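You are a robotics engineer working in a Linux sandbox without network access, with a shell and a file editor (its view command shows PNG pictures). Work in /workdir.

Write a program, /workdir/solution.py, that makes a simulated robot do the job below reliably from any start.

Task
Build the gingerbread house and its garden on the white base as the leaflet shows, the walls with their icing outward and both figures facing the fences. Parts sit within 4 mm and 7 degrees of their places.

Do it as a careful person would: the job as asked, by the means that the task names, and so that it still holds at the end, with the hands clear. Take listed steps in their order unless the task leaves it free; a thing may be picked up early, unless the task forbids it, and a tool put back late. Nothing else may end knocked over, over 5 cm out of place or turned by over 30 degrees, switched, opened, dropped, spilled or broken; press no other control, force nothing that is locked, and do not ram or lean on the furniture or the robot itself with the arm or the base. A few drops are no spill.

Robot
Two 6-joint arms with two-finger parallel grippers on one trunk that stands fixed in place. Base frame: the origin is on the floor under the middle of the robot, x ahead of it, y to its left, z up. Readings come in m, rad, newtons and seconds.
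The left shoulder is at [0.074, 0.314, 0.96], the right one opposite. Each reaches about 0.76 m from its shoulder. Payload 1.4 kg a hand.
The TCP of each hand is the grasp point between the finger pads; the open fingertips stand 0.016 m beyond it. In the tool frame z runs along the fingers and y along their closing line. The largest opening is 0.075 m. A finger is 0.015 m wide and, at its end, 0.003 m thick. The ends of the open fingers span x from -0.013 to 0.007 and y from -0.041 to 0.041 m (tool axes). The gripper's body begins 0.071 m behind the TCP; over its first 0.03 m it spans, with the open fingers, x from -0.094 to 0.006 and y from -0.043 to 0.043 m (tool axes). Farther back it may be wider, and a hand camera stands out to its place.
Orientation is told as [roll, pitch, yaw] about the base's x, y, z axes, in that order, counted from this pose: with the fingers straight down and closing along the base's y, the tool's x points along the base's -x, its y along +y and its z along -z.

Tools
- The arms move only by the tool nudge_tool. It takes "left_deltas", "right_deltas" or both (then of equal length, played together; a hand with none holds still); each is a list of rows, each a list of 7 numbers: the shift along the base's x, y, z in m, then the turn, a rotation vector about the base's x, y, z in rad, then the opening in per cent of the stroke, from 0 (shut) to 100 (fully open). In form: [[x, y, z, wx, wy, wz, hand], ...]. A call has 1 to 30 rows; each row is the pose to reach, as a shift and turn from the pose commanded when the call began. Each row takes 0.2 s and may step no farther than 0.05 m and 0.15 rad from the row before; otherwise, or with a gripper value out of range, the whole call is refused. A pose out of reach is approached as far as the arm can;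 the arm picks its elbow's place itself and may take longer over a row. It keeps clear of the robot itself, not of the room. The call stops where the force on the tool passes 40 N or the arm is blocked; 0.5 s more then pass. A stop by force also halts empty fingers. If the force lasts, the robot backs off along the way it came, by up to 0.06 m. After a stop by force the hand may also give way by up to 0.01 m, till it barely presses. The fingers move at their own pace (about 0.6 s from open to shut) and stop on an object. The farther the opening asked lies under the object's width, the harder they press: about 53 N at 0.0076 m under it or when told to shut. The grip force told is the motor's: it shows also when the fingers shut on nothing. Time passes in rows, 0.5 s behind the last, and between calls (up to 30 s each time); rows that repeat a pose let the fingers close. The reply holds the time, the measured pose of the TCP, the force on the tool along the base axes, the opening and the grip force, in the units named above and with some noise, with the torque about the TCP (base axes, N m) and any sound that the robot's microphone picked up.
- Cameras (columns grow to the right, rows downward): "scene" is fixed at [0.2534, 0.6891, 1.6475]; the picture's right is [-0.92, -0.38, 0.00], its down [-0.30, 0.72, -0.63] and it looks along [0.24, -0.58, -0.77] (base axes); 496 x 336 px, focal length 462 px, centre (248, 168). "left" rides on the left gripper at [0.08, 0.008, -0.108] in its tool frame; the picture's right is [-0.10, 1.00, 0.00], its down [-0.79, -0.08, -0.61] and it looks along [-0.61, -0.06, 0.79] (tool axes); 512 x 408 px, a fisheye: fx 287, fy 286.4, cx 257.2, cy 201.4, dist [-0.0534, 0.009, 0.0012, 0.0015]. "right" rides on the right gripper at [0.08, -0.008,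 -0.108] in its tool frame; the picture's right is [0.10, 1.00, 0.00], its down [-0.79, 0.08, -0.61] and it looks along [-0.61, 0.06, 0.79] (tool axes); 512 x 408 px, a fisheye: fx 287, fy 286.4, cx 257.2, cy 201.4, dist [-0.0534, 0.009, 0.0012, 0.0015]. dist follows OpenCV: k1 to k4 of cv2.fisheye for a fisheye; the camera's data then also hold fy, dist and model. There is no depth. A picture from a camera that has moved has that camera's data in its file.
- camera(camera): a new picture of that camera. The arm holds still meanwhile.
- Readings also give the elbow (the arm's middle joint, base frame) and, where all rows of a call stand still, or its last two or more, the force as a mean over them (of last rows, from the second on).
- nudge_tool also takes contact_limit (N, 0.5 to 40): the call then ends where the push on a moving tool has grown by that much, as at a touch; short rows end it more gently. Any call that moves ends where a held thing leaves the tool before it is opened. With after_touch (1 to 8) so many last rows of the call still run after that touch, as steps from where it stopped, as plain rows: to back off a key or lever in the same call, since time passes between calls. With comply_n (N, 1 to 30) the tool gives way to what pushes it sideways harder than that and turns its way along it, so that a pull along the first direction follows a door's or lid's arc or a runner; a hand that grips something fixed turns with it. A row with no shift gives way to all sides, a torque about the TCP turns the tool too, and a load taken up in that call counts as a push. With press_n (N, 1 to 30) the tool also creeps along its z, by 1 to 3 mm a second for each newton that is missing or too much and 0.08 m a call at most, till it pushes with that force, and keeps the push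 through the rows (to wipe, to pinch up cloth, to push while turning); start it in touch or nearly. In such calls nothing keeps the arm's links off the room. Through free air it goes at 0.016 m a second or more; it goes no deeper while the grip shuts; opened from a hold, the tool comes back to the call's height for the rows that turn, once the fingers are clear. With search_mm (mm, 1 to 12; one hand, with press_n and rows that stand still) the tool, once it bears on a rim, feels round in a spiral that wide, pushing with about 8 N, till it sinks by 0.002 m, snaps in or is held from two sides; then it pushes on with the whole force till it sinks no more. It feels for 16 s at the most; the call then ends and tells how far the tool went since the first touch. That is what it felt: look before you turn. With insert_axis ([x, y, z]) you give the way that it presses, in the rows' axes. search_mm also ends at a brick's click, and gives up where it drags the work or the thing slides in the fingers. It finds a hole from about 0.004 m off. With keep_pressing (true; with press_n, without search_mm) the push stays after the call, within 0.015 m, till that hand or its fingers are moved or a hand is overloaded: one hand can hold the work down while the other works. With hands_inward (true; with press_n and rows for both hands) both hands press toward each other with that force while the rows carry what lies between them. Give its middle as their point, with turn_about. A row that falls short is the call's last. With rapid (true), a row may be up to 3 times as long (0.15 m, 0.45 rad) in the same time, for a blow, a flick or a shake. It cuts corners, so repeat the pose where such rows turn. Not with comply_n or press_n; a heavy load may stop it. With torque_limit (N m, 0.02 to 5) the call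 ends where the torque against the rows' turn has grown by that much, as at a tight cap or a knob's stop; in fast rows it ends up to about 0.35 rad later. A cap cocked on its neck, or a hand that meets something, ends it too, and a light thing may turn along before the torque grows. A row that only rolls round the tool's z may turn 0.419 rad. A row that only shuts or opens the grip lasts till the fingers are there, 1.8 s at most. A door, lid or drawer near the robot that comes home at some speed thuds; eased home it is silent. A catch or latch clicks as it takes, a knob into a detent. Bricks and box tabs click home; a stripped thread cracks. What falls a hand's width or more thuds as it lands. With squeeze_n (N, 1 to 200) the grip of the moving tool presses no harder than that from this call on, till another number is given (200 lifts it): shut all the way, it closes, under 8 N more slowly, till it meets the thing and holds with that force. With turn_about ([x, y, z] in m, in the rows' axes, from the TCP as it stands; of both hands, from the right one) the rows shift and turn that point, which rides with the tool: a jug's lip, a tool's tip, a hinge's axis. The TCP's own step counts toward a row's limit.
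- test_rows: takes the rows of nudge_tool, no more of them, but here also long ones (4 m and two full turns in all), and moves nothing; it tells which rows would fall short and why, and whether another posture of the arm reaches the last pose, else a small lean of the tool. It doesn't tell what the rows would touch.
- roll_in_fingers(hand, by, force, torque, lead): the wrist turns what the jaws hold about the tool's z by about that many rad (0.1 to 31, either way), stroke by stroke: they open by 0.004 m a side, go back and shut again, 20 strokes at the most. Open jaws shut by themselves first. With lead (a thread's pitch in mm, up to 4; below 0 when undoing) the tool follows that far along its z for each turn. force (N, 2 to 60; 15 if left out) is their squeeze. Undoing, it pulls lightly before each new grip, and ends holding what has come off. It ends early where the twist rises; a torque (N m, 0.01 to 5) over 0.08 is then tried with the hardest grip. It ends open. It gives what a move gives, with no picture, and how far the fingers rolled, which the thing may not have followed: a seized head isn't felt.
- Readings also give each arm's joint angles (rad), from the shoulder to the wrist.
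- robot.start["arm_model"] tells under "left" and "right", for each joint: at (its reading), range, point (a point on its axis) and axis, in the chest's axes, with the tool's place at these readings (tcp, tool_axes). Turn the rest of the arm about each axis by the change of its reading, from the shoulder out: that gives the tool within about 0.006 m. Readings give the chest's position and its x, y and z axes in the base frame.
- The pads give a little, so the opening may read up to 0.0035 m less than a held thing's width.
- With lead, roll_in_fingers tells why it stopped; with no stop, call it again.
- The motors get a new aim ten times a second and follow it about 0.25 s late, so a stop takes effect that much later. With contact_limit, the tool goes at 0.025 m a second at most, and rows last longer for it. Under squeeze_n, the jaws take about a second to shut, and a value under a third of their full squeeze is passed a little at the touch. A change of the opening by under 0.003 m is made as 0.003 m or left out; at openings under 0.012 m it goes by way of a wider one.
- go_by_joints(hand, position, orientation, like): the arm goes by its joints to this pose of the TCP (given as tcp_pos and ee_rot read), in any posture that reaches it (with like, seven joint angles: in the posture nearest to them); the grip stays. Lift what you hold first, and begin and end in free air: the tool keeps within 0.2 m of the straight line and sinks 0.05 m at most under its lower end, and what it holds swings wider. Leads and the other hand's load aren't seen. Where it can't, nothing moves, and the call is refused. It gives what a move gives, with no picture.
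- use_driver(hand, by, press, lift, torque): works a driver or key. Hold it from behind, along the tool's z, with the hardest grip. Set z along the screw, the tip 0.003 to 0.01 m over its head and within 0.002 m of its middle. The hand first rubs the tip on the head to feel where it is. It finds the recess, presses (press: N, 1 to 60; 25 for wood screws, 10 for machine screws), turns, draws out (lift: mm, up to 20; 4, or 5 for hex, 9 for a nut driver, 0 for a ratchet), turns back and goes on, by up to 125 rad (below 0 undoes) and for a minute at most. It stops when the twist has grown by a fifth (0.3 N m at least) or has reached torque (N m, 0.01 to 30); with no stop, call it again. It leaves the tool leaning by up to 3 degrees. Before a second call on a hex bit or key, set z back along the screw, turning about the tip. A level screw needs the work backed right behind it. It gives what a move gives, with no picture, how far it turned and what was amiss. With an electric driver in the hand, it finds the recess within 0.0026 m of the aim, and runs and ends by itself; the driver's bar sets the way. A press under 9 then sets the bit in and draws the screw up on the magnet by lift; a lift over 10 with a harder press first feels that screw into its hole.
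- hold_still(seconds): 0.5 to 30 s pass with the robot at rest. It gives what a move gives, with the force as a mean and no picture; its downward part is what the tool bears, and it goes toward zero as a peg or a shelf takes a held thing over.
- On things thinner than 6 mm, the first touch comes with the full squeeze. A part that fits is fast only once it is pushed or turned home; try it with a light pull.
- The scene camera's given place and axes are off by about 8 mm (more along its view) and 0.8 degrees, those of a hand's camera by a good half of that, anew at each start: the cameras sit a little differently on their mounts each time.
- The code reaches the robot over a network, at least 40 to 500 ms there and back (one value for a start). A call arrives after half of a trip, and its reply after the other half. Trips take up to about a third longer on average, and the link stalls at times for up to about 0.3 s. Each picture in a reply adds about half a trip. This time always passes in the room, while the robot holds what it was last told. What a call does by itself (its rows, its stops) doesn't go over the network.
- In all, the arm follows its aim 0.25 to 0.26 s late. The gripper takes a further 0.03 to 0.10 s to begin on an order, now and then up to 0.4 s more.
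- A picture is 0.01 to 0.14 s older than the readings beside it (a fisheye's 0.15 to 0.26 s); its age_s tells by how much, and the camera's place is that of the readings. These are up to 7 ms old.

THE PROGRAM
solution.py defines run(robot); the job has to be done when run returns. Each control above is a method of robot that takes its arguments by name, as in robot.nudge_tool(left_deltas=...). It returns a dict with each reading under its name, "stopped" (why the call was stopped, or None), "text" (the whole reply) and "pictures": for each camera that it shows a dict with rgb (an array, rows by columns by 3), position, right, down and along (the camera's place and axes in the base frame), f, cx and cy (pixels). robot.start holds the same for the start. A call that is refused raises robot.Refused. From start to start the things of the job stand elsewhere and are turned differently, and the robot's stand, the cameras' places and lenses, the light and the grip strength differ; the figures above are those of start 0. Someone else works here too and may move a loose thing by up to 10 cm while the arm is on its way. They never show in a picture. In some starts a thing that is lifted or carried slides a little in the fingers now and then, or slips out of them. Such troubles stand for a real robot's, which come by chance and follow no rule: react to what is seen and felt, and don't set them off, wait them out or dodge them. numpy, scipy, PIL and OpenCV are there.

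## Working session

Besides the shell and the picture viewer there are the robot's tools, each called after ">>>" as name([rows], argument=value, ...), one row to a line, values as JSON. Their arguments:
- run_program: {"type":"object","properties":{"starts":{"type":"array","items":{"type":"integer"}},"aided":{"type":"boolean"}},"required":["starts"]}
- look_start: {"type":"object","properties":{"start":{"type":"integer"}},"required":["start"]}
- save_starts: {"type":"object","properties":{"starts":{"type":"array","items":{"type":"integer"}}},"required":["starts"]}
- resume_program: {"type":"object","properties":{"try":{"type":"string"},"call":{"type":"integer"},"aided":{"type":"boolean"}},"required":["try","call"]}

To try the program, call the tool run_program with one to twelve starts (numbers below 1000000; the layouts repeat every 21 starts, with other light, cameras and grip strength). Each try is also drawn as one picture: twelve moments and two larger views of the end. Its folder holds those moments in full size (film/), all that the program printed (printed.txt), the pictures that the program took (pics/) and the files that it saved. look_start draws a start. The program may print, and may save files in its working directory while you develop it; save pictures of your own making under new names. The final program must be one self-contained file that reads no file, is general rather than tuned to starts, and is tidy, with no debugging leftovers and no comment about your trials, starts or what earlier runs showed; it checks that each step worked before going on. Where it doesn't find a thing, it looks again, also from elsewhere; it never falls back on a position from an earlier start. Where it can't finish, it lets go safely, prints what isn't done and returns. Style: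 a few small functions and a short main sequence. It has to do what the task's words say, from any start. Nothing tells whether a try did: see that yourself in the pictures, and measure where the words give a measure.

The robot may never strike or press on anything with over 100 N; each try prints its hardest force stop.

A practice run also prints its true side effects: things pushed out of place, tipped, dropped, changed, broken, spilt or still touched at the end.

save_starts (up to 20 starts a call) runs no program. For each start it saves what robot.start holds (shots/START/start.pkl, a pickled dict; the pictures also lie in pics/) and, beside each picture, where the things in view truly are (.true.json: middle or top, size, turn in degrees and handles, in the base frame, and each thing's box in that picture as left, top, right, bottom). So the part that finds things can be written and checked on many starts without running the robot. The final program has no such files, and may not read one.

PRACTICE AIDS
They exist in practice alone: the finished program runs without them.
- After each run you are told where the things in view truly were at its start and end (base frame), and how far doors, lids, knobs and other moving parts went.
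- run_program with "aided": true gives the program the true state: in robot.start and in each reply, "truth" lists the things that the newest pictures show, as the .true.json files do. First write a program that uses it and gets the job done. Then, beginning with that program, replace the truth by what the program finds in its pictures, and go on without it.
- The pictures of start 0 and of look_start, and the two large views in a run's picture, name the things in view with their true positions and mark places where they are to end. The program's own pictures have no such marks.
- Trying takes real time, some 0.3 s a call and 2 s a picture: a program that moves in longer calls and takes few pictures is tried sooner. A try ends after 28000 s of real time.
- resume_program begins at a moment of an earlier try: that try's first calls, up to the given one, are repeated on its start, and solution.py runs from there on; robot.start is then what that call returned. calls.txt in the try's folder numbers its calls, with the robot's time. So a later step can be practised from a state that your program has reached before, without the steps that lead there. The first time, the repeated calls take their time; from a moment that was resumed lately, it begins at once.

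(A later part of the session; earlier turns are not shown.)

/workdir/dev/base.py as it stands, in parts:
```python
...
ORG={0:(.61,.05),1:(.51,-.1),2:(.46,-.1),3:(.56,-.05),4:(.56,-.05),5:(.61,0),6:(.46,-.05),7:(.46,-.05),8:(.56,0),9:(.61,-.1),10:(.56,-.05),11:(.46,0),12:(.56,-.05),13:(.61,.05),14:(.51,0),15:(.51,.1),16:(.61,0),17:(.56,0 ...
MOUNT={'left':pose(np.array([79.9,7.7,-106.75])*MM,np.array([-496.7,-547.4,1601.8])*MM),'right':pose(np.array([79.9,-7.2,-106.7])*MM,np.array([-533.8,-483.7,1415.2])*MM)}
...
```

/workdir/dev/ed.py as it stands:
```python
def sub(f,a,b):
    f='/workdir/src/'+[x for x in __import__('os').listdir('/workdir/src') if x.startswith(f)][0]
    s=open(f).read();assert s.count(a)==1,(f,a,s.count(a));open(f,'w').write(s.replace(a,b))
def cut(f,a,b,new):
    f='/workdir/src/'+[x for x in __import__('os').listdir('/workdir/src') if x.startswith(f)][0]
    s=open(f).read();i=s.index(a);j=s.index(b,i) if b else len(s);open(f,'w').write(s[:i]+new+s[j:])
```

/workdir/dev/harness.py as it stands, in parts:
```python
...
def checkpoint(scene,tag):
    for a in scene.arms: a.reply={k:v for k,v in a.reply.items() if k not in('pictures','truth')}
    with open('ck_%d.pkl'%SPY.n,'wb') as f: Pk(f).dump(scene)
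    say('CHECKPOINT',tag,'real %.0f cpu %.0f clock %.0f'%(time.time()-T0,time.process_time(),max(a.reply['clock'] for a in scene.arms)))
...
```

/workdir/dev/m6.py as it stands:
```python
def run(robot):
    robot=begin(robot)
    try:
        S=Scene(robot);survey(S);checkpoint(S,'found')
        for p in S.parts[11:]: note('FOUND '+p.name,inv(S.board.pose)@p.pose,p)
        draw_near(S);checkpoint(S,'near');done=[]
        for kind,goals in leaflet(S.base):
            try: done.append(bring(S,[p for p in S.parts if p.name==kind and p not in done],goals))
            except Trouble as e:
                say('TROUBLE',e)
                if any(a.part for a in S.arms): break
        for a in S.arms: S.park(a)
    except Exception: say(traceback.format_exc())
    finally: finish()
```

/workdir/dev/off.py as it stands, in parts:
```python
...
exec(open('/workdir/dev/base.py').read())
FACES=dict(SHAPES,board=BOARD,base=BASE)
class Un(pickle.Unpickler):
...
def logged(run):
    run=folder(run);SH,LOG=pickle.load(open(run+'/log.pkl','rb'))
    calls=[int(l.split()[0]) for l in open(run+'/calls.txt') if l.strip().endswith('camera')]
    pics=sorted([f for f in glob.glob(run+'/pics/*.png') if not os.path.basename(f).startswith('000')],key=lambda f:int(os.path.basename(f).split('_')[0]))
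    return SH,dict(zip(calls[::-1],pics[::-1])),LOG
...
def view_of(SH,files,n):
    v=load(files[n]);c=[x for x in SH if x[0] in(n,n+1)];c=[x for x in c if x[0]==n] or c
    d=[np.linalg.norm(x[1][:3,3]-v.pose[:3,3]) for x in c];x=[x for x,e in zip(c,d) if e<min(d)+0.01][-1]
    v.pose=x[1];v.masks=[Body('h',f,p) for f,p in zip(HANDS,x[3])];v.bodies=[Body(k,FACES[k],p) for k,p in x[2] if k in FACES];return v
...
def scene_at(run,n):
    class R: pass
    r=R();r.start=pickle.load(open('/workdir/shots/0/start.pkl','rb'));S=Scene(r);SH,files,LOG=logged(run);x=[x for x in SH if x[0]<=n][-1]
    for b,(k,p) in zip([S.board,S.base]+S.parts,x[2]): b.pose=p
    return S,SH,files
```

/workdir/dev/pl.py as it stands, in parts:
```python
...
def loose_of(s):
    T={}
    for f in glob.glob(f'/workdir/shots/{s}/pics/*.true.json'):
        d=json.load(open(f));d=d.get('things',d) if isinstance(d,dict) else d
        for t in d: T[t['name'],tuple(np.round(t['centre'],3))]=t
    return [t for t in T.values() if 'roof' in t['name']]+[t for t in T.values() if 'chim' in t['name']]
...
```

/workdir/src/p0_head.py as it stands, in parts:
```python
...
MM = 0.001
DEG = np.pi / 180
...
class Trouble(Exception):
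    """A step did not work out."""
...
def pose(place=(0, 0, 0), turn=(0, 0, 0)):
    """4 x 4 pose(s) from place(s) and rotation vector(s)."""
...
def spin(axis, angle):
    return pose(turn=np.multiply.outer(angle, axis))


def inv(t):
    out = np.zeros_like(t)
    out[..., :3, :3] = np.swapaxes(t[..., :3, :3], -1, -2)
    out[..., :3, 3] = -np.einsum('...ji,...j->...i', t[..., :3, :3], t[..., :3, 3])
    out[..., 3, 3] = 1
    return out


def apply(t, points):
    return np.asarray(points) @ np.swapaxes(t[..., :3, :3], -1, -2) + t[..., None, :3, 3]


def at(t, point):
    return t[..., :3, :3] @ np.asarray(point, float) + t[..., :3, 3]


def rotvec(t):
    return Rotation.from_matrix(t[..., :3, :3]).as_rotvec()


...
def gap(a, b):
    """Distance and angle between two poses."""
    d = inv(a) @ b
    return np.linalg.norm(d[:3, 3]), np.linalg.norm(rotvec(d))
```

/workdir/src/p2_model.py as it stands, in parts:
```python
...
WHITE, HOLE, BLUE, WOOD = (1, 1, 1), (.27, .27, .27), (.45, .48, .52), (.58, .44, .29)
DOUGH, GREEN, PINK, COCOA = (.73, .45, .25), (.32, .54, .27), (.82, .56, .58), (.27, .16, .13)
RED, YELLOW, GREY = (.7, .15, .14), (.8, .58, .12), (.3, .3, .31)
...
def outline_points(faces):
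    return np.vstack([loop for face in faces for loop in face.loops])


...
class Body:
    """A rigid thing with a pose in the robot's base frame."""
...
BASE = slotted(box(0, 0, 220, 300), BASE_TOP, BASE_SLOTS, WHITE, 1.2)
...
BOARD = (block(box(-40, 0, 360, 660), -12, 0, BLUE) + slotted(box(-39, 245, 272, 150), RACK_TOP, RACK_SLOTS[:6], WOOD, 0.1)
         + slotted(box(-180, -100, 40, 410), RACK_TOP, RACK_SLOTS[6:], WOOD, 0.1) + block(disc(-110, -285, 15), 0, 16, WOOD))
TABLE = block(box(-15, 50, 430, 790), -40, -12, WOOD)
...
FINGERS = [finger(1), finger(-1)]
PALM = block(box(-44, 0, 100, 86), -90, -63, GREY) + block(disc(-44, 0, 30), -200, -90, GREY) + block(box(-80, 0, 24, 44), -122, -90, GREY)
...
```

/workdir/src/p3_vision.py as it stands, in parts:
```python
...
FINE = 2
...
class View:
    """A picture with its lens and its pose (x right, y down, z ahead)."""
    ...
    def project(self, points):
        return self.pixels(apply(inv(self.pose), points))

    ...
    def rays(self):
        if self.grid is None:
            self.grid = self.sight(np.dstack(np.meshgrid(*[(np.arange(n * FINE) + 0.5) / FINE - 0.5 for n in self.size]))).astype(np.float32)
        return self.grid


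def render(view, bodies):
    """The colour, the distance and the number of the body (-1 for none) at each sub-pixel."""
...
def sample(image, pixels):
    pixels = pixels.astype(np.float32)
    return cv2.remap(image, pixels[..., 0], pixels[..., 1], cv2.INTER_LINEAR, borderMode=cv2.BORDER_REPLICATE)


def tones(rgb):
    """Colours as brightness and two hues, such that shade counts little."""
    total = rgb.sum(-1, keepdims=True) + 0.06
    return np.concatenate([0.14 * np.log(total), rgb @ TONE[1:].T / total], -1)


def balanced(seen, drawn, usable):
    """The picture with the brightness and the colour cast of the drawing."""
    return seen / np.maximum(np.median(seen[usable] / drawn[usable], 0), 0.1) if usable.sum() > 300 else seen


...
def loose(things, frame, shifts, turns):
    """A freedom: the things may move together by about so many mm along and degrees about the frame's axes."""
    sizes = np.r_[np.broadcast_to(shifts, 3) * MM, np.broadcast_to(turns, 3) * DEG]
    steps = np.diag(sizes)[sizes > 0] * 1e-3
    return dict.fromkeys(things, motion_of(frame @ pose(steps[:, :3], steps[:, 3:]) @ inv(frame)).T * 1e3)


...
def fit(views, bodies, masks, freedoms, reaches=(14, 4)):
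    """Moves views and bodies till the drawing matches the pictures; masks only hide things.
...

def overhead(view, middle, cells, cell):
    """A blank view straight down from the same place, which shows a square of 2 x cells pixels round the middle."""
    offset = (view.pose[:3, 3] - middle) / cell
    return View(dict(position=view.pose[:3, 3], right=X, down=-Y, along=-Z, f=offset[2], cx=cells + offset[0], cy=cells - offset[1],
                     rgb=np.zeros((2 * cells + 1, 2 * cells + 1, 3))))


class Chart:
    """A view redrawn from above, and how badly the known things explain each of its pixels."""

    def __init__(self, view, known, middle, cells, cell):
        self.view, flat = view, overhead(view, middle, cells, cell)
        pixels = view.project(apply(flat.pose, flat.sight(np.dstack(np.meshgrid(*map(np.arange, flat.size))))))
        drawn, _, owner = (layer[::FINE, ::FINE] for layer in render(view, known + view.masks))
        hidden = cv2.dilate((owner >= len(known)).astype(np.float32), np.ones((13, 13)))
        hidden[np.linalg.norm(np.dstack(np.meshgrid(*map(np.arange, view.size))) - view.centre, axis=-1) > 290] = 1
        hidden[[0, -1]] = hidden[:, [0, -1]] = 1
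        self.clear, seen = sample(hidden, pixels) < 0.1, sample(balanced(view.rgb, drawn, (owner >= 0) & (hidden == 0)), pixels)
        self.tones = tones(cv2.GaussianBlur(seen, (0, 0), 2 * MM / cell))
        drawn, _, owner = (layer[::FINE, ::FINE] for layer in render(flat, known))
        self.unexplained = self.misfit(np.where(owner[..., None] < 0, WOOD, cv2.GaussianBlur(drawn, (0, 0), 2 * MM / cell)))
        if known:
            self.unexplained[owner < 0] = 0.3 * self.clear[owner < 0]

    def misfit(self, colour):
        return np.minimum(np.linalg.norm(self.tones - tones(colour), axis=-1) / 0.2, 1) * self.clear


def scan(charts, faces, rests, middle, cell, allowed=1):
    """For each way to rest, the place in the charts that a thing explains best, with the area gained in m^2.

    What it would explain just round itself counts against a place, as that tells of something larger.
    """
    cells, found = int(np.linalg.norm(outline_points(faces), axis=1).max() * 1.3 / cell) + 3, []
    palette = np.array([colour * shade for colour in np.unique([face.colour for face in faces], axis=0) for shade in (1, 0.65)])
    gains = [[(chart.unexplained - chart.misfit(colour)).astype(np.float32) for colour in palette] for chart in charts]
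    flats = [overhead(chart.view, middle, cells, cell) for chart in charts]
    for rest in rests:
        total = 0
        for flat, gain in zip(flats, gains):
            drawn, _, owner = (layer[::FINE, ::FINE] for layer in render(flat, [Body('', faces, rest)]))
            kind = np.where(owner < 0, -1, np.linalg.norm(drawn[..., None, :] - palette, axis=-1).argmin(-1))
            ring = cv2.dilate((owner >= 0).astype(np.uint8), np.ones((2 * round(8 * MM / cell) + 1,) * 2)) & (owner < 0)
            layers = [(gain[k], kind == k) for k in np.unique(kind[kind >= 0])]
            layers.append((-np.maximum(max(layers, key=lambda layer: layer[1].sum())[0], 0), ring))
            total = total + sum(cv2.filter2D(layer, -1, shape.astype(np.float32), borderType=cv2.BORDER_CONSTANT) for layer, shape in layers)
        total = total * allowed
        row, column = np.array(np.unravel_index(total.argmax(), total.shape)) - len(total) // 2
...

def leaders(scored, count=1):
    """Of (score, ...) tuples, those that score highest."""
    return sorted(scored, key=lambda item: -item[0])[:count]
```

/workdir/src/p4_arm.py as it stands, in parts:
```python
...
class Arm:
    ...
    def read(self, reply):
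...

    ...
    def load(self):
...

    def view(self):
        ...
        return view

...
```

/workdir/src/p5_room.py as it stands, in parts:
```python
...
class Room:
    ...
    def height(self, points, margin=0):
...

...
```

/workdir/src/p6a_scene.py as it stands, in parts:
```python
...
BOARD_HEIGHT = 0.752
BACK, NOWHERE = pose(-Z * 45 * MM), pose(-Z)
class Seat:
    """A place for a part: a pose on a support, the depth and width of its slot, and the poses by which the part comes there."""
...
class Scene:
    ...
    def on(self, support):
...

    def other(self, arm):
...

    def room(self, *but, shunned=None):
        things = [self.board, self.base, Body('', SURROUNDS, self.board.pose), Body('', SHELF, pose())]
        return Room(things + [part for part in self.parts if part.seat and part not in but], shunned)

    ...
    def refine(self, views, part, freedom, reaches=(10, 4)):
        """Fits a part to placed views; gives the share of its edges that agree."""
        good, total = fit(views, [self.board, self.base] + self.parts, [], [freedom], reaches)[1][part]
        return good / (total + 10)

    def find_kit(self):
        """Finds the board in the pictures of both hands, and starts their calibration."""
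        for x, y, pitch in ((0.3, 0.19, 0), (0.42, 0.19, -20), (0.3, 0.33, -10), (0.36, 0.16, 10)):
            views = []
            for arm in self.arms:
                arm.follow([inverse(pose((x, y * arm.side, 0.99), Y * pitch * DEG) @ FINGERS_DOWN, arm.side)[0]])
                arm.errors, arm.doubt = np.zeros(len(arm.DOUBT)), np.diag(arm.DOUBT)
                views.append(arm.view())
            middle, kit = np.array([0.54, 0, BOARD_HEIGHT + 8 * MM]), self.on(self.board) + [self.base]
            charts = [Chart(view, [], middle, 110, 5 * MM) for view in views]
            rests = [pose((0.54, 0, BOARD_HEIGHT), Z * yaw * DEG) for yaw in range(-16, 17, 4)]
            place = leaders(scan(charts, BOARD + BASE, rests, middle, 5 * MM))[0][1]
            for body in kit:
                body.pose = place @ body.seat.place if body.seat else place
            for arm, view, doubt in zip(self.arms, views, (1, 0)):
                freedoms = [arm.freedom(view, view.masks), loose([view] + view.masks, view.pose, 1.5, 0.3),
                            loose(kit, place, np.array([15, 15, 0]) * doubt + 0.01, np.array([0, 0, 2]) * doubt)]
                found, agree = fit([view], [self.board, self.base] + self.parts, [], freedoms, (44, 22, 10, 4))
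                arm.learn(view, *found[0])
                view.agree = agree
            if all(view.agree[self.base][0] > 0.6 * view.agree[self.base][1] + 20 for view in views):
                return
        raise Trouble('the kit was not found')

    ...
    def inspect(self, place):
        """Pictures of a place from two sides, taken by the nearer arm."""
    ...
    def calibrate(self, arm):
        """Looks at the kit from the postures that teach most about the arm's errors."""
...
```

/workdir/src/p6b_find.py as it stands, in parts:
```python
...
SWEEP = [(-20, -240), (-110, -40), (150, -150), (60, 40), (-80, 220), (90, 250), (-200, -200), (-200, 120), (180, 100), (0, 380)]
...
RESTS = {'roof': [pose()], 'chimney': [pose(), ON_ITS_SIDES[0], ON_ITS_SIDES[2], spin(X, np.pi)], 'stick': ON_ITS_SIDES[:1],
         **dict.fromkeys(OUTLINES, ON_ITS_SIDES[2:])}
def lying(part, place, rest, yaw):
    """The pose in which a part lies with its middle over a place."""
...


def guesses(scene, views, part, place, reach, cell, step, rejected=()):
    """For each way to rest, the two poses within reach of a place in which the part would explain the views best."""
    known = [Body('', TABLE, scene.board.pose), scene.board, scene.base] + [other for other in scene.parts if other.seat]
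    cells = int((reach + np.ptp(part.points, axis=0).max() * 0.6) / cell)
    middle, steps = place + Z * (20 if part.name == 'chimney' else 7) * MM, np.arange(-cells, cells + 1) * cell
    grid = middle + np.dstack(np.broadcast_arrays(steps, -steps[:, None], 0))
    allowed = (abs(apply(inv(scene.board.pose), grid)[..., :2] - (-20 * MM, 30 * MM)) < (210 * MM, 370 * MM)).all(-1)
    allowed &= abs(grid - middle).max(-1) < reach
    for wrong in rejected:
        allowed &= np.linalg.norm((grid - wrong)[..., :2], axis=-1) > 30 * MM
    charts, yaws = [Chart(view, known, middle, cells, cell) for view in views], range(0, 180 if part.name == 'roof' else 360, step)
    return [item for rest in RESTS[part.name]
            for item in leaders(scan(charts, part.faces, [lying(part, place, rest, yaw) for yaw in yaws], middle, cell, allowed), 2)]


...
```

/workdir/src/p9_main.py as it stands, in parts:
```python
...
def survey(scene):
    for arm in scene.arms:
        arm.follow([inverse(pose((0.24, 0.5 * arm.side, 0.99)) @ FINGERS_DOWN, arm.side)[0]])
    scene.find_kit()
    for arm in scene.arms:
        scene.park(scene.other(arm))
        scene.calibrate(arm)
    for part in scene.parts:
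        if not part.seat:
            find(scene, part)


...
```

View /workdir/tmp/m.png

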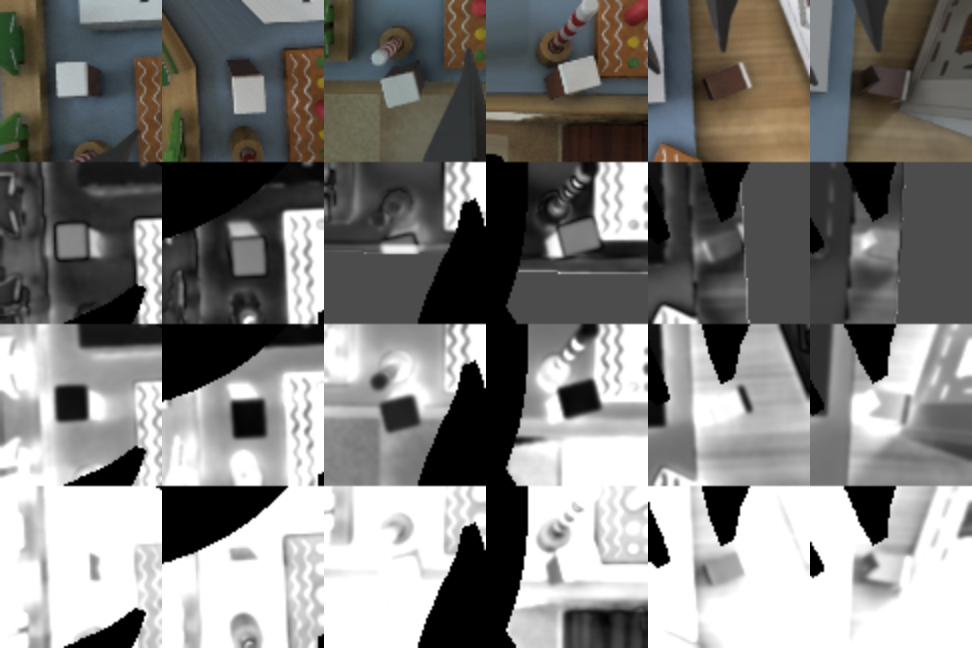

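```bash
cd /workdir; cat > tmp/f4.py <<'E'
exec(open('/workdir/dev/off.py').read())
note=lambda *a:0
for run,ns,pl,yaws,rest in(('031_13',(30,32),(-112,-208,0),(0,),0),('031_8',(29,31),(-99,-322,0),(-165+90,),0),('031_11',(33,35),(-116,-194,0),(81+90,),0),('030_6',(40,54,50,52),(71,-287,0),(118+90,),0),('030_2',(52,54),(175,-133,-12),(18,108,198,288),1),('030_12',(46,48),(174,-135,-12),(-7,83,173,263),2)):
    S,SH,files=scene_at(run,ns[1]);V=[view_of(SH,files,n) for n in ns];p=S.parts[13];F=[]
    for y in yaws:
        p.pose=S.board.pose@lying(p,np.array(pl)*MM,RESTS['chimney'][rest],y);F.append((S.refine(V,p,loose([p],pose(p.middle),(2,2,1),(1,1,3)),(8,4)),p.pose,y))
    s,p.pose,y=leaders(F)[0];print(run,'%.2f'%s,y,[round(float(f[0]),2) for f in F],end=' ')
    for v in V:
        known=[p,Body('',TABLE,S.board.pose),S.board,S.base]+S.parts[:11];dr,_,ow=(l[::FINE,::FINE] for l in render(v,known+v.masks));b=balanced(v.rgb,dr,(ow>0)&(ow<len(known)))
        for lo,hi in((.1,.2),(.25,.3)):
            m=cv2.erode(((ow==0)&(dr[...,0]>lo)&(dr[...,0]<hi)).astype(np.uint8),np.ones((3,3)))>0
            if m.sum()>20: print('side' if lo<.2 else 'TOP',(np.median(b[m],0)*100).round().astype(int),end=' ')
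    print()
E
python3 tmp/f4.py
```

```text
031_13 0.68 0 [0.68] side [24 19 18] side [22 18 17] 
031_8 0.74 -75 [0.74] side [22 21 21] side [33 23 18] 
031_11 0.77 171 [0.77] side [20 13 11] side [25 21 20] 
030_6 0.83 208 [0.83] side [20 14 13] side [22 16 14] side [24 23 24] side [18 13 11] 
030_2 0.41 108 [0.14, 0.41, 0.14, 0.21] TOP [41 28 24] side [18 11  5] TOP [42 34 30] 
030_12 0.38 -7 [0.38, 0.22, 0.15, 0.15] side [18 14 11] TOP [39 33 32] side [14 10  6] TOP [32 27 24] 
```

```bash
cd /workdir; python3 - <<'E'
exec(open('/workdir/dev/ed.py').read())
sub('p2',"(.27, .16, .13)","(.35, .26, .23)")
sub('p6a',"fit(views, [self.board, self.base] + self.parts, [], [freedom], reaches)","fit(views, [self.board, self.base] + self.parts + [self.table()], [], [freedom], reaches)")
sub('p6a',"""    def room(self""","""    def table(self):
        return Body('table', TABLE, self.board.pose)

    def room(self""")
sub('p6b',"Body('', TABLE, scene.board.pose)","scene.table()")
E
sed -i 's/^FACES=dict(SHAPES,board=BOARD,base=BASE)/FACES=dict(SHAPES,board=BOARD,base=BASE,table=TABLE)/' dev/off.py
export OMP_NUM_THREADS=1 OPENBLAS_NUM_THREADS=1; python3 tmp/f4.py | cut -c1-50;  (python3 tmp/f3.py 0 2 > tmp/a.txt 2>&1 &  python3 tmp/f3.py 1 2 > tmp/b.txt 2>&1; wait); cat tmp/a.txt tmp/b.txt | sed 's/array//g' | grep -v '^    roof .*0\.[789]'
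```

```text
031_13 0.68 0 [0.68] 
031_8 0.76 -75 [0.76] 
031_11 0.77 171 [0.77] 
030_6 0.82 208 [0.82] 
030_2 0.76 108 [0.16, 0.76, 0.17, 0.3] 
030_12 0.39 -7 [0.39, 0.26, 0.09, 0.22] 
031_11 (33, 35) true [([ -23., -248.]), ([ 107., -230.]), ([-116., -194.])]
    roof 19>0.64 [ 105. -232.   13.] t2
    chimney 
031_7 (30, 32) true [([ -30., -279.]), ([  87., -248.]), ([-123., -329.])]
    chimney 
031_13 (30, 32) true [([ -23., -248.]), ([ 122., -245.]), ([-112., -208.])]
    chimney 2>0.66 [-112. -209.   20.] t1
030_6 (40, 54) true [([ -23., -248.]), ([ 153., -274.]), ([  71., -287.])]
    chimney 14>0.80 [  71. -288.   20.] t1
030_2 (52, 54) true [([ -23., -248.]), ([ 106., -268.]), ([ 175., -133.])]
    chimney 
030_12 (22, 72) true [([ -23., -248.]), ([ 135., -303.]), ([ 174., -135.])]
    roof 4>0.49 [ 107. -329.   10.] t1
    roof 4>0.49 [ 107. -329.   10.] t1
    chimney 9>0.35 [ 170. -135.    3.] t90 | 3>0.22 [  88. -275.   15.] t90
031_8 (29, 31) true [([ -23., -248.]), ([ 121., -204.]), ([ -99., -322.])]
    chimney 3>0.79 [ -98. -322.   21.] t1
031_1 (30, 32) true [([ -23., -248.]), ([ 111., -240.]), ([-215., -312.])]
    chimney 
031_0 (33, 35) true [([ -55., -222.]), ([ 110., -246.]), ([-141.,   26.])]
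    roof 
    chimney 2>0.60 [-142.   26.   19.] t0
030_6 (50, 52) true [([ -23., -248.]), ([ 153., -274.]), ([  71., -287.])]
    roof 
    chimney 13>0.41 [  72. -286.   20.] t0
030_12 (46, 48) true [([ -23., -248.]), ([ 135., -303.]), ([ 174., -135.])]
    roof 8>0.61 [ 106. -329.   13.] t1
    roof 
    chimney 7>0.24 [ 173. -134.    1.] t90 | 3>0.15 [  -8. -219.   20.] t180
```

```bash
cd /workdir; python3 - <<'E'
exec(open('/workdir/dev/ed.py').read())
cut('p3',"def overhead(","def leaders",'''class Chart:
    """A view's colours, and how badly the known things explain each of its pixels; with none known, all is taken for table."""

    def __init__(self, view, known):
        drawn, _, owner = (layer[::FINE, ::FINE] for layer in render(view, known + view.masks))
        hidden = cv2.dilate((owner >= len(known)).astype(np.uint8), np.ones((13, 13)))
        hidden[np.linalg.norm(np.dstack(np.meshgrid(*map(np.arange, view.size))) - view.centre, axis=-1) > 290] = 1
        hidden[[0, -1]] = hidden[:, [0, -1]] = 1
        self.view, self.clear = view, hidden == 0
        self.tones = tones(cv2.GaussianBlur(balanced(view.rgb, drawn, (owner >= 0) & self.clear), (0, 0), 1.5))
        self.unexplained = np.where(owner < 0, 0.3, self.misfit(cv2.GaussianBlur(drawn, (0, 0), 1.5))) if known else self.misfit(np.array(WOOD))

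    def misfit(self, colour):
        return np.minimum(np.linalg.norm(self.tones - tones(colour), axis=-1) / 0.2, 1)

    def gain(self, colour, points):
        """How much better the colour would explain the picture at these points."""
        return sample(((self.unexplained - self.misfit(colour)) * self.clear).astype(np.float32), self.view.project(points))


def floor_plan(middle, reach, cell):
    """A level grid round a place; its rows run toward -y."""
    steps = np.arange(-round(reach / cell), round(reach / cell) + 1) * cell
    return middle + np.dstack(np.broadcast_arrays(steps, -steps[:, None], 0))


def scan(charts, faces, rests, grid):
    """For each way to rest, the area in m^2 that a thing would newly explain at each point of the grid, judged by its upper faces.

    What it would explain just round itself counts against a point, as that tells of something larger.
    """
    cell, gains = grid[0, 1, 0] - grid[0, 0, 0], {}
    cells = int(np.linalg.norm(outline_points(faces), axis=1).max() / cell) + 5
    above = View(dict(position=2 * Z, right=X, down=-Y, along=-Z, f=2 / cell, cx=cells, cy=cells, rgb=np.zeros((2 * cells + 1,) * 2 + (3,))))
    palette = np.unique([face.colour for face in faces], axis=0)
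    for rest in rests:
        drawn, depth, owner = render(above, [Body('', faces, rest)])
        heights, kinds = 2 - depth * above.rays()[..., 2], np.linalg.norm(drawn[..., None, :] - palette, axis=-1).argmin(-1)
        layers = []
        for kind in np.unique(kinds[owner >= 0]):
            shape = (owner >= 0) & (kinds == kind)
            key = kind, round(np.median(heights[shape]) / MM)
            if key not in gains:
                gains[key] = sum(chart.gain(palette[kind], grid + Z * key[1] * MM) for chart in charts)
            layers.append((gains[key], shape))
        ring = cv2.dilate((owner >= 0).astype(np.uint8), np.ones((2 * round(7 * MM * FINE / cell) + 1,) * 2)) & (owner < 0)
        layers.append((-0.6 * np.maximum(max(layers, key=lambda layer: layer[1].sum())[0], 0), ring))
        yield cell ** 2 * sum(cv2.filter2D(gain, -1, cv2.resize(shape.astype(np.float32), tuple(above.size), interpolation=cv2.INTER_AREA),
                                           borderType=cv2.BORDER_CONSTANT) for gain, shape in layers)


def peaks(areas, grid, count):
    """The highest local peaks of a scan, each with its point of the grid."""
    rows, columns = np.nonzero(areas == cv2.dilate(areas, np.ones((15, 15))))
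    return leaders(zip(areas[rows, columns], grid[rows, columns]), count)


''')
cut('p6a',"            middle, kit = np.array([0.54","            for body in kit:",'''            grid, kit = floor_plan(np.array([0.54, 0, BOARD_HEIGHT]), 0.55, 5 * MM), self.on(self.board) + [self.base]
            rests = spin(Z, np.arange(-16, 17, 4) * DEG)
            scans = scan([Chart(view, []) for view in views], BOARD + BASE, rests, grid)
            place = leaders((area, pose(point) @ rest) for rest, areas in zip(rests, scans) for area, point in peaks(areas, grid, 1))[0][1]
''')
cut('p6b',"def guesses(",None,'''def guesses(scene, views, part, place):
    """The poses round a place in which the part would explain the views best, each unlike the others."""
    known = [scene.table(), scene.board, scene.base] + [other for other in scene.parts if other.seat]
    grid = floor_plan(place, 0.22, 2.5 * MM)
    grid[..., 2] = scene.room(*scene.parts).height(grid, 6 * MM)
    allowed = (abs(apply(inv(scene.board.pose), grid)[..., :2] - (-20 * MM, 30 * MM)) < (210 * MM, 370 * MM)).all(-1)
    rests = [lying(part, np.zeros(3), rest, yaw) for rest in RESTS[part.name] for yaw in range(0, 180 if part.name == 'roof' else 360, 15)]
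    scans, found = scan([Chart(view, known) for view in views], part.faces, rests, grid), []
    for area, guess in leaders(((area, pose(point) @ rest) for rest, areas in zip(rests, scans) for area, point in peaks(areas * allowed, grid, 3)), 999):
        if area > 1e-4 and all(np.any(np.array(gap(guess, other)) > (25 * MM, 40 * DEG)) for other in found):
            found.append(guess)
    return found[:10]


def identify(scene, views, part, place):
    """Fits a part round a place in every likely way; gives the best share of agreeing edges and leaves it in that pose."""
    fits, tilt = [(0, NOWHERE)], 1 if part.name == 'chimney' else 5
    for part.pose in guesses(scene, views, part, place):
        fits.append((scene.refine(views, part, loose([part], pose(part.middle), (3, 3, tilt), (tilt, tilt, 6)), (14, 8, 4)), part.pose))
        note('guess %.2f' % fits[-1][0], inv(scene.board.pose) @ part.pose, part)
        if fits[-1][0] > 0.8:
            break
    share, part.pose = leaders(fits)[0]
    return share


def find(scene, part):
    """Looks for a part where it was last, then all over the board and round it."""
    places = [part.middle] * int(part.pose[2, 3] > 0) + [at(scene.board.pose, (x * MM, y * MM, 0)) for x, y in SWEEP]
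    part.seat = None
    for place in places:
        for closer in (False, True):
            part.pose, place = NOWHERE, np.r_[place[:2], BOARD_HEIGHT]
            views = scene.inspect(place)
            share = identify(scene, views, part, place) if views else 0
            if share > (0.45 if closer else 0.7):
                part.seat = Seat(scene.board, inv(scene.board.pose) @ part.pose)
                return
            if share < 0.28:
                break
            place = part.middle
    part.pose = NOWHERE
    raise Trouble(f'the {part.name} was not found')
''')
E
cat > tmp/f3.py <<'E'
exec(open('/workdir/dev/off.py').read())
exec(open('/workdir/dev/pl.py').read().split('\n',1)[1].split('def setup')[0])
CASES=[('031_11',(33,35),(-20,-240)),('031_8',(29,31),(-20,-240)),('031_7',(30,32),(-20,-240)),('031_1',(30,32),(-20,-240)),('031_13',(30,32),(-20,-240)),('031_0',(33,35),(-110,-40)),
('030_6',(40,54),(71,-287)),('030_6',(50,52),(71,-287)),('030_2',(52,54),(175,-133)),('030_12',(46,48),(174,-135)),('030_12',(22,72),(174,-135))]
for run,ns,pl in CASES[int(sys.argv[1])::int(sys.argv[2])]:
    S,SH,files=scene_at(run,ns[1]);V=[view_of(SH,files,n) for n in ns];place=at(S.board.pose,(pl[0]*MM,pl[1]*MM,0));s0=int(run[4:])
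    print(run,ns,'true',[(np.array(t['centre'][:2])-ORG[s0]).round(3)*1e3 for t in loose_of(s0)])
    for p in S.parts[11:]: p.pose=NOWHERE
    for p in S.parts[11:]:
        t=time.time();R=[];note=lambda t,*a:R.append(t[8:]);s=identify(S,V,p,place)
        print('   ',p.name,'%.2f %s t%.0f'%(s,(at(inv(S.board.pose),p.middle)*1e3).round(),np.degrees(np.arccos(min(1,p.pose[2,2])))),' '.join(R),'%.0fs'%(time.time()-t),flush=True)
        if s>.45: p.seat=Seat(S.board,inv(S.board.pose)@p.pose)
        else: p.pose=NOWHERE
E
export OMP_NUM_THREADS=1 OPENBLAS_NUM_THREADS=1;  (python3 tmp/f3.py 0 2 > tmp/a.txt 2>&1 &  python3 tmp/f3.py 1 2 > tmp/b.txt 2>&1; wait); cat tmp/a.txt tmp/b.txt | sed 's/array//g'
```

```text
031_11 (33, 35) true [([ -23., -248.]), ([ 107., -230.]), ([-116., -194.])]
    roof 0.75 [ -45. -230.   11.] t1 75 08 06 57 36 45 33 33 11 09 6s
    roof 0.58 [ 101. -232.   15.] t2 58 43 12 08 3s
    chimney 0.77 [-116. -196.   20.] t1 77 76 34 34 12 15 20 20 10 10 6s
031_7 (30, 32) true [([ -30., -279.]), ([  87., -248.]), ([-123., -329.])]
    roof 0.90 [  88. -249.   12.] t0 90 1s
    roof 0.84 [ -29. -279.   12.] t1 84 1s
    chimney 0.12 [ 178. -153.    7.] t0 09 09 02 02 09 09 12 12 01 01 6s
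031_13 (30, 32) true [([ -23., -248.]), ([ 122., -245.]), ([-112., -208.])]
    roof 0.88 [ -22. -249.   11.] t0 88 1s
    roof 0.79 [ 123. -246.   12.] t1 79 27 05 37 2s
    chimney 0.67 [-112. -209.   20.] t1 67 64 37 38 14 16 25 25 20 20 6s
030_6 (40, 54) true [([ -23., -248.]), ([ 153., -274.]), ([  71., -287.])]
    roof 0.92 [ -23. -249.   12.] t1 92 1s
    roof 0.78 [ 153. -274.   10.] t13 78 1s
    chimney 0.83 [  71. -287.   21.] t1 83 2s
030_2 (52, 54) true [([ -23., -248.]), ([ 106., -268.]), ([ 175., -133.])]
    roof 0.85 [ 106. -269.   12.] t0 79 85 2s
    roof 0.80 [ -23. -249.   12.] t0 80 41 06 09 2s
    chimney 0.77 [ 175. -134.    4.] t90 10 10 10 10 77 05 05 4s
030_12 (22, 72) true [([ -23., -248.]), ([ 135., -303.]), ([ 174., -135.])]
    roof 0.85 [ -23. -249.   10.] t1 85 1s
    roof 0.81 [ 135. -303.   13.] t1 53 79 81 2s
    chimney 0.28 [ 160. -138.    8.] t180 17 17 18 23 23 19 13 13 11 28 7s
031_8 (29, 31) true [([ -23., -248.]), ([ 121., -204.]), ([ -99., -322.])]
    roof 0.86 [ -22. -248.   13.] t1 86 1s
    roof 0.81 [ 122. -204.   12.] t2 81 1s
    chimney 0.77 [ -98. -322.   21.] t1 77 76 35 37 14 14 12 12 5s
031_1 (30, 32) true [([ -23., -248.]), ([ 111., -240.]), ([-215., -312.])]
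    roof 0.77 [ 112. -240.   12.] t1 77 77 06 05 05 06 38 11 06 10 5s
    roof 0.75 [ -23. -248.   11.] t0 75 10 08 2s
    chimney 0.00 [ -510.    86. -1732.] t0  1s
031_0 (33, 35) true [([ -55., -222.]), ([ 110., -246.]), ([-141.,   26.])]
    roof 0.81 [ -55. -223.   11.] t0 81 1s
    roof 0.68 [ 105. -243.   15.] t3 68 23 17 11 3s
    chimney 0.62 [-142.   26.   19.] t0 62 61 39 39 12 12 16 16 08 08 6s
030_6 (50, 52) true [([ -23., -248.]), ([ 153., -274.]), ([  71., -287.])]
    roof 0.92 [ -23. -249.   11.] t0 92 1s
    roof 0.11 [ 141. -168.   13.] t1 11 1s
    chimney 0.81 [  71. -288.   20.] t0 81 2s
030_12 (46, 48) true [([ -23., -248.]), ([ 135., -303.]), ([ 174., -135.])]
    roof 0.82 [ -23. -249.   11.] t0 82 1s
    roof 0.89 [ 135. -304.   12.] t1 89 1s
    chimney 0.23 [ 153. -144.    8.] t180 22 15 15 22 14 09 23 23 21 20 6s
```

```bash
cd /workdir; cat > tmp/f5.py <<'E'
exec(open('/workdir/dev/off.py').read())
for run in('031_0','031_1','031_11','031_13','031_7','031_8','030_2','030_12','028_14','028_3','026_91','026_111'):
    SH,files,LOG=logged(run);ns=sorted(files)[:2];V=[load(files[n]) for n in ns]
    for v,nm in zip(V,('left','right')):
        T=v.pose@inv(MOUNT[nm]);v.masks=[Body('',PALM,T)]+[Body('',f,T@pose(Y*s*.0375)) for f,s in zip(FINGERS,(1,-1))]
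    grid=floor_plan(np.array([0.54,0,BOARD_HEIGHT]),0.55,5*MM);rests=spin(Z,np.arange(-16,17,4)*DEG);t=time.time()
    c=leaders(((a,pose(p)@r) for r,A in zip(rests,scan([Chart(v,[]) for v in V],BOARD+BASE,rests,grid)) for a,p in peaks(A,grid,1)),2)
    print(run,(c[0][1][:2,3]-ORG[int(run[4:])%21])*1e3,rotvec(c[0][1])[2]/DEG,round(c[0][0]*1e4),'%.1fs'%(time.time()-t),end=' | ')
E
python3 tmp/f5.py; python3 - <<'E'
exec(open('/workdir/dev/ed.py').read())
sub('p9',"""        scene.calibrate(arm)
""","""        scene.calibrate(arm)
    checkpoint(scene, 'calibrated')
""")
E
sed -i 's/dict(SHAPES,board=BOARD,base=BASE)/dict(SHAPES,board=BOARD,base=BASE,table=TABLE)/g' dev/harness.py dev/show.py dev/refit.py; dev/mk.sh dev/m6.py
```

```text
031_0 [-15.  10.] 0.0 479 0.7s | 031_1 [5. 5.] -4.0 984 0.7s | 031_11 [-5.  0.] 0.0 965 0.7s | 031_13 [ 5. 10.] 4.0 495 0.7s | 031_7 [ 15. -20.] 0.0 1071 0.7s | 031_8 [ 20. -10.] -4.0 326 0.7s | 030_2 [ 5. 15.] 4.0 1012 0.7s | 030_12 [-20.   0.] -4.0 735 0.7s | 028_14 [15. -5.] 0.0 1122 0.7s | 028_3 [0. 5.] 0.0 828 0.7s | 026_91 [ 25. -25.] 0.0 703 0.7s | 026_111 [15. -5.] 0.0 1469 0.7s | 
```

>>> run_program(starts=[11,0], aided=true)

```text
start 11: the program ran to its end; ended at 1918 s after 1115 calls; force stops 0; side effects: none; picture: runs/032_start11/film.png
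truly, at the start (base frame, m): gingerbread gable middle [0.535, 0.245, 0.807], turned -90.0 degrees; gingerbread wall middle [0.425, 0.245, 0.784], turned -90.0 degrees; gingerbread roof panel middle [0.437, -0.248, 0.764], turned 0.0 degrees; gingerbread figure middle [0.31, 0.287, 0.787], turned -90.0 degrees; wafer fence middle [0.28, 0.055, 0.772], turned -90.0 degrees; gingerbread gable middle [0.48, 0.245, 0.807], turned -90.0 degrees; gingerbread wall middle [0.37, 0.245, 0.784], turned -90.0 degrees; gingerbread roof panel middle [0.567, -0.23, 0.764], turned -71.0 degrees; gingerbread figure middle [0.31, 0.203, 0.787], turned -90.0 degrees; wafer fence middle [0.28, -0.055, 0.772], turned -90.0 degrees; chocolate chimney middle [0.344, -0.194, 0.772], turned 81.0 degrees; forked tree half middle [0.28, -0.165, 0.792], turned -90.0 degrees; pointed tree half middle [0.28, -0.268, 0.799], turned -90.0 degrees; peppermint stick middle [0.35, -0.285, 0.787], turned -90.0 degrees; pastry board middle [0.42, 0.0, 0.754], turned -90.0 degrees; grooved house base middle [0.46, 0.0, 0.763], turned -90.0 degrees
truly, at the end (base frame, m): gingerbread gable middle [0.445, 0.0, 0.815], turned -90.0 degrees; gingerbread wall middle [0.494, -0.045, 0.792], turned 0.0 degrees; gingerbread roof panel middle [0.495, -0.037, 0.854], turned -90.0 degrees; gingerbread figure middle [0.46, 0.112, 0.795], turned -90.0 degrees; wafer fence middle [0.37, 0.051, 0.78], turned -89.0 degrees; gingerbread gable middle [0.547, 0.0, 0.815], turned 90.0 degrees; gingerbread wall middle [0.382, 0.245, 0.783], turned -90.0 degrees; gingerbread roof panel middle [0.488, 0.038, 0.854], turned -90.0 degrees; gingerbread figure middle [0.416, -0.115, 0.795], turned -90.0 degrees; wafer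 fence middle [0.37, -0.052, 0.78], turned -90.0 degrees; chocolate chimney middle [0.493, 0.0, 0.888], turned 90.0 degrees; forked tree half middle [0.5, -0.115, 0.8], turned -90.0 degrees; pointed tree half middle [0.5, -0.115, 0.807], turned 0.0 degrees; peppermint stick middle [0.375, 0.12, 0.795], turned -91.0 degrees

start 0: the program ran to its end; ended at 225 s after 77 calls; force stops 0; side effects: none; picture: runs/032_start0/film.png
truly, at the start (base frame, m): gingerbread gable middle [0.685, 0.295, 0.807], turned -90.0 degrees; gingerbread wall middle [0.575, 0.295, 0.784], turned -90.0 degrees; gingerbread roof panel middle [0.555, -0.172, 0.764], turned 96.0 degrees; gingerbread figure middle [0.46, 0.337, 0.787], turned -90.0 degrees; wafer fence middle [0.43, 0.105, 0.772], turned -90.0 degrees; gingerbread gable middle [0.63, 0.295, 0.807], turned -90.0 degrees; gingerbread wall middle [0.52, 0.295, 0.784], turned -90.0 degrees; gingerbread roof panel middle [0.72, -0.196, 0.764], turned -44.0 degrees; gingerbread figure middle [0.46, 0.253, 0.787], turned -90.0 degrees; wafer fence middle [0.43, -0.005, 0.772], turned -90.0 degrees; chocolate chimney middle [0.469, 0.076, 0.772], turned 18.0 degrees; forked tree half middle [0.43, -0.115, 0.792], turned -90.0 degrees; pointed tree half middle [0.43, -0.218, 0.799], turned -90.0 degrees; peppermint stick middle [0.5, -0.235, 0.787], turned -90.0 degrees
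truly, at the end (base frame, m): gingerbread gable middle [0.685, 0.295, 0.807], turned -90.0 degrees; gingerbread wall middle [0.575, 0.295, 0.784], turned -90.0 degrees; gingerbread roof panel middle [0.555, -0.172, 0.764], turned 96.0 degrees; gingerbread figure middle [0.46, 0.337, 0.787], turned -90.0 degrees; wafer fence middle [0.43, 0.105, 0.772], turned -90.0 degrees; gingerbread gable middle [0.63, 0.295, 0.807], turned -90.0 degrees; gingerbread wall middle [0.52, 0.295, 0.784], turned -90.0 degrees; gingerbread roof panel middle [0.72, -0.196, 0.764], turned -44.0 degrees; gingerbread figure middle [0.46, 0.253, 0.787], turned -90.0 degrees; wafer fence middle [0.43, -0.005, 0.772], turned -90.0 degrees; chocolate chimney middle [0.544, -0.244, 0.772], turned -30.0 degrees; forked tree half middle [0.43, -0.115, 0.792], turned -90.0 degrees; pointed tree half middle [0.43, -0.218, 0.799], turned -90.0 degrees; peppermint stick middle [0.5, -0.235, 0.787], turned -90.0 degrees; pastry board middle [0.57, 0.05, 0.754], turned -90.0 degrees; grooved house base middle [0.61, 0.05, 0.763], turned -90.0 degrees
```

```bash
cd /workdir; for d in runs/032_*; do echo == $d; grep -E 'TROUBLE|LOST|STOPPED|END|Error|Trouble|FOUND' $d/out.txt | cut -c1-170; done
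```

```text
== runs/032_start0
[44]   FOUND roof [ -54.6 -222.6    0. ] [0.3 0.2 6.2] | est-true [-0.4  4.4  0. ] yaw 0.8 tilt 0/0
[44]   FOUND roof [ 111.  -247.    -0.6] [-0.1  0.3 45.8] | est-true [ 0.5  5.9 -0.6] yaw 0.5 tilt 0/0
[44]   FOUND chimney [-141.7   25.7   -0.9] [  0.4  -0.1 -72.6] | est-true [-4.4  3.8 -0.9] yaw -0.0 tilt 0/0
    raise Trouble('the base is out of reach')
<run_path>.Trouble: the base is out of reach
[77] END real 257 cpu 35
== runs/032_start11
[39]   FOUND roof [ -22.6 -249.1   -0.7] [-0.  -0.1 90. ] | est-true [ 4.2 -0.9 -0.7] yaw 0.6 tilt 0/0
[39]   FOUND roof [ 107.9 -230.9   -0.6] [ 0.2  0.1 19. ] | est-true [ 4.6  0.5 -0.6] yaw 0.6 tilt 0/0
[39]   FOUND chimney [-115.6 -195.2   -0.2] [  0.1   0.9 170.2] | est-true [ 3.8 -1.7 -0.2] yaw -0.3 tilt 1/0
[81] STOPPED stopped in row 3 (left hand): the held thing left the tool; the commanded pose is now the measured one
[236] STOPPED stopped in row 3 (left hand): the held thing left the tool; the commanded pose is now the measured one
[454] LOST the wall is lost
[509] TROUBLE no arm can bring the wall to its place
[888] STOPPED stopped in row 11 (left hand): the held thing left the tool; the commanded pose is now the measured one
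[1036] STOPPED stopped in row 1 (right hand): the held thing left the tool; the commanded pose is now the measured one
[1115] END real 2279 cpu 257
```

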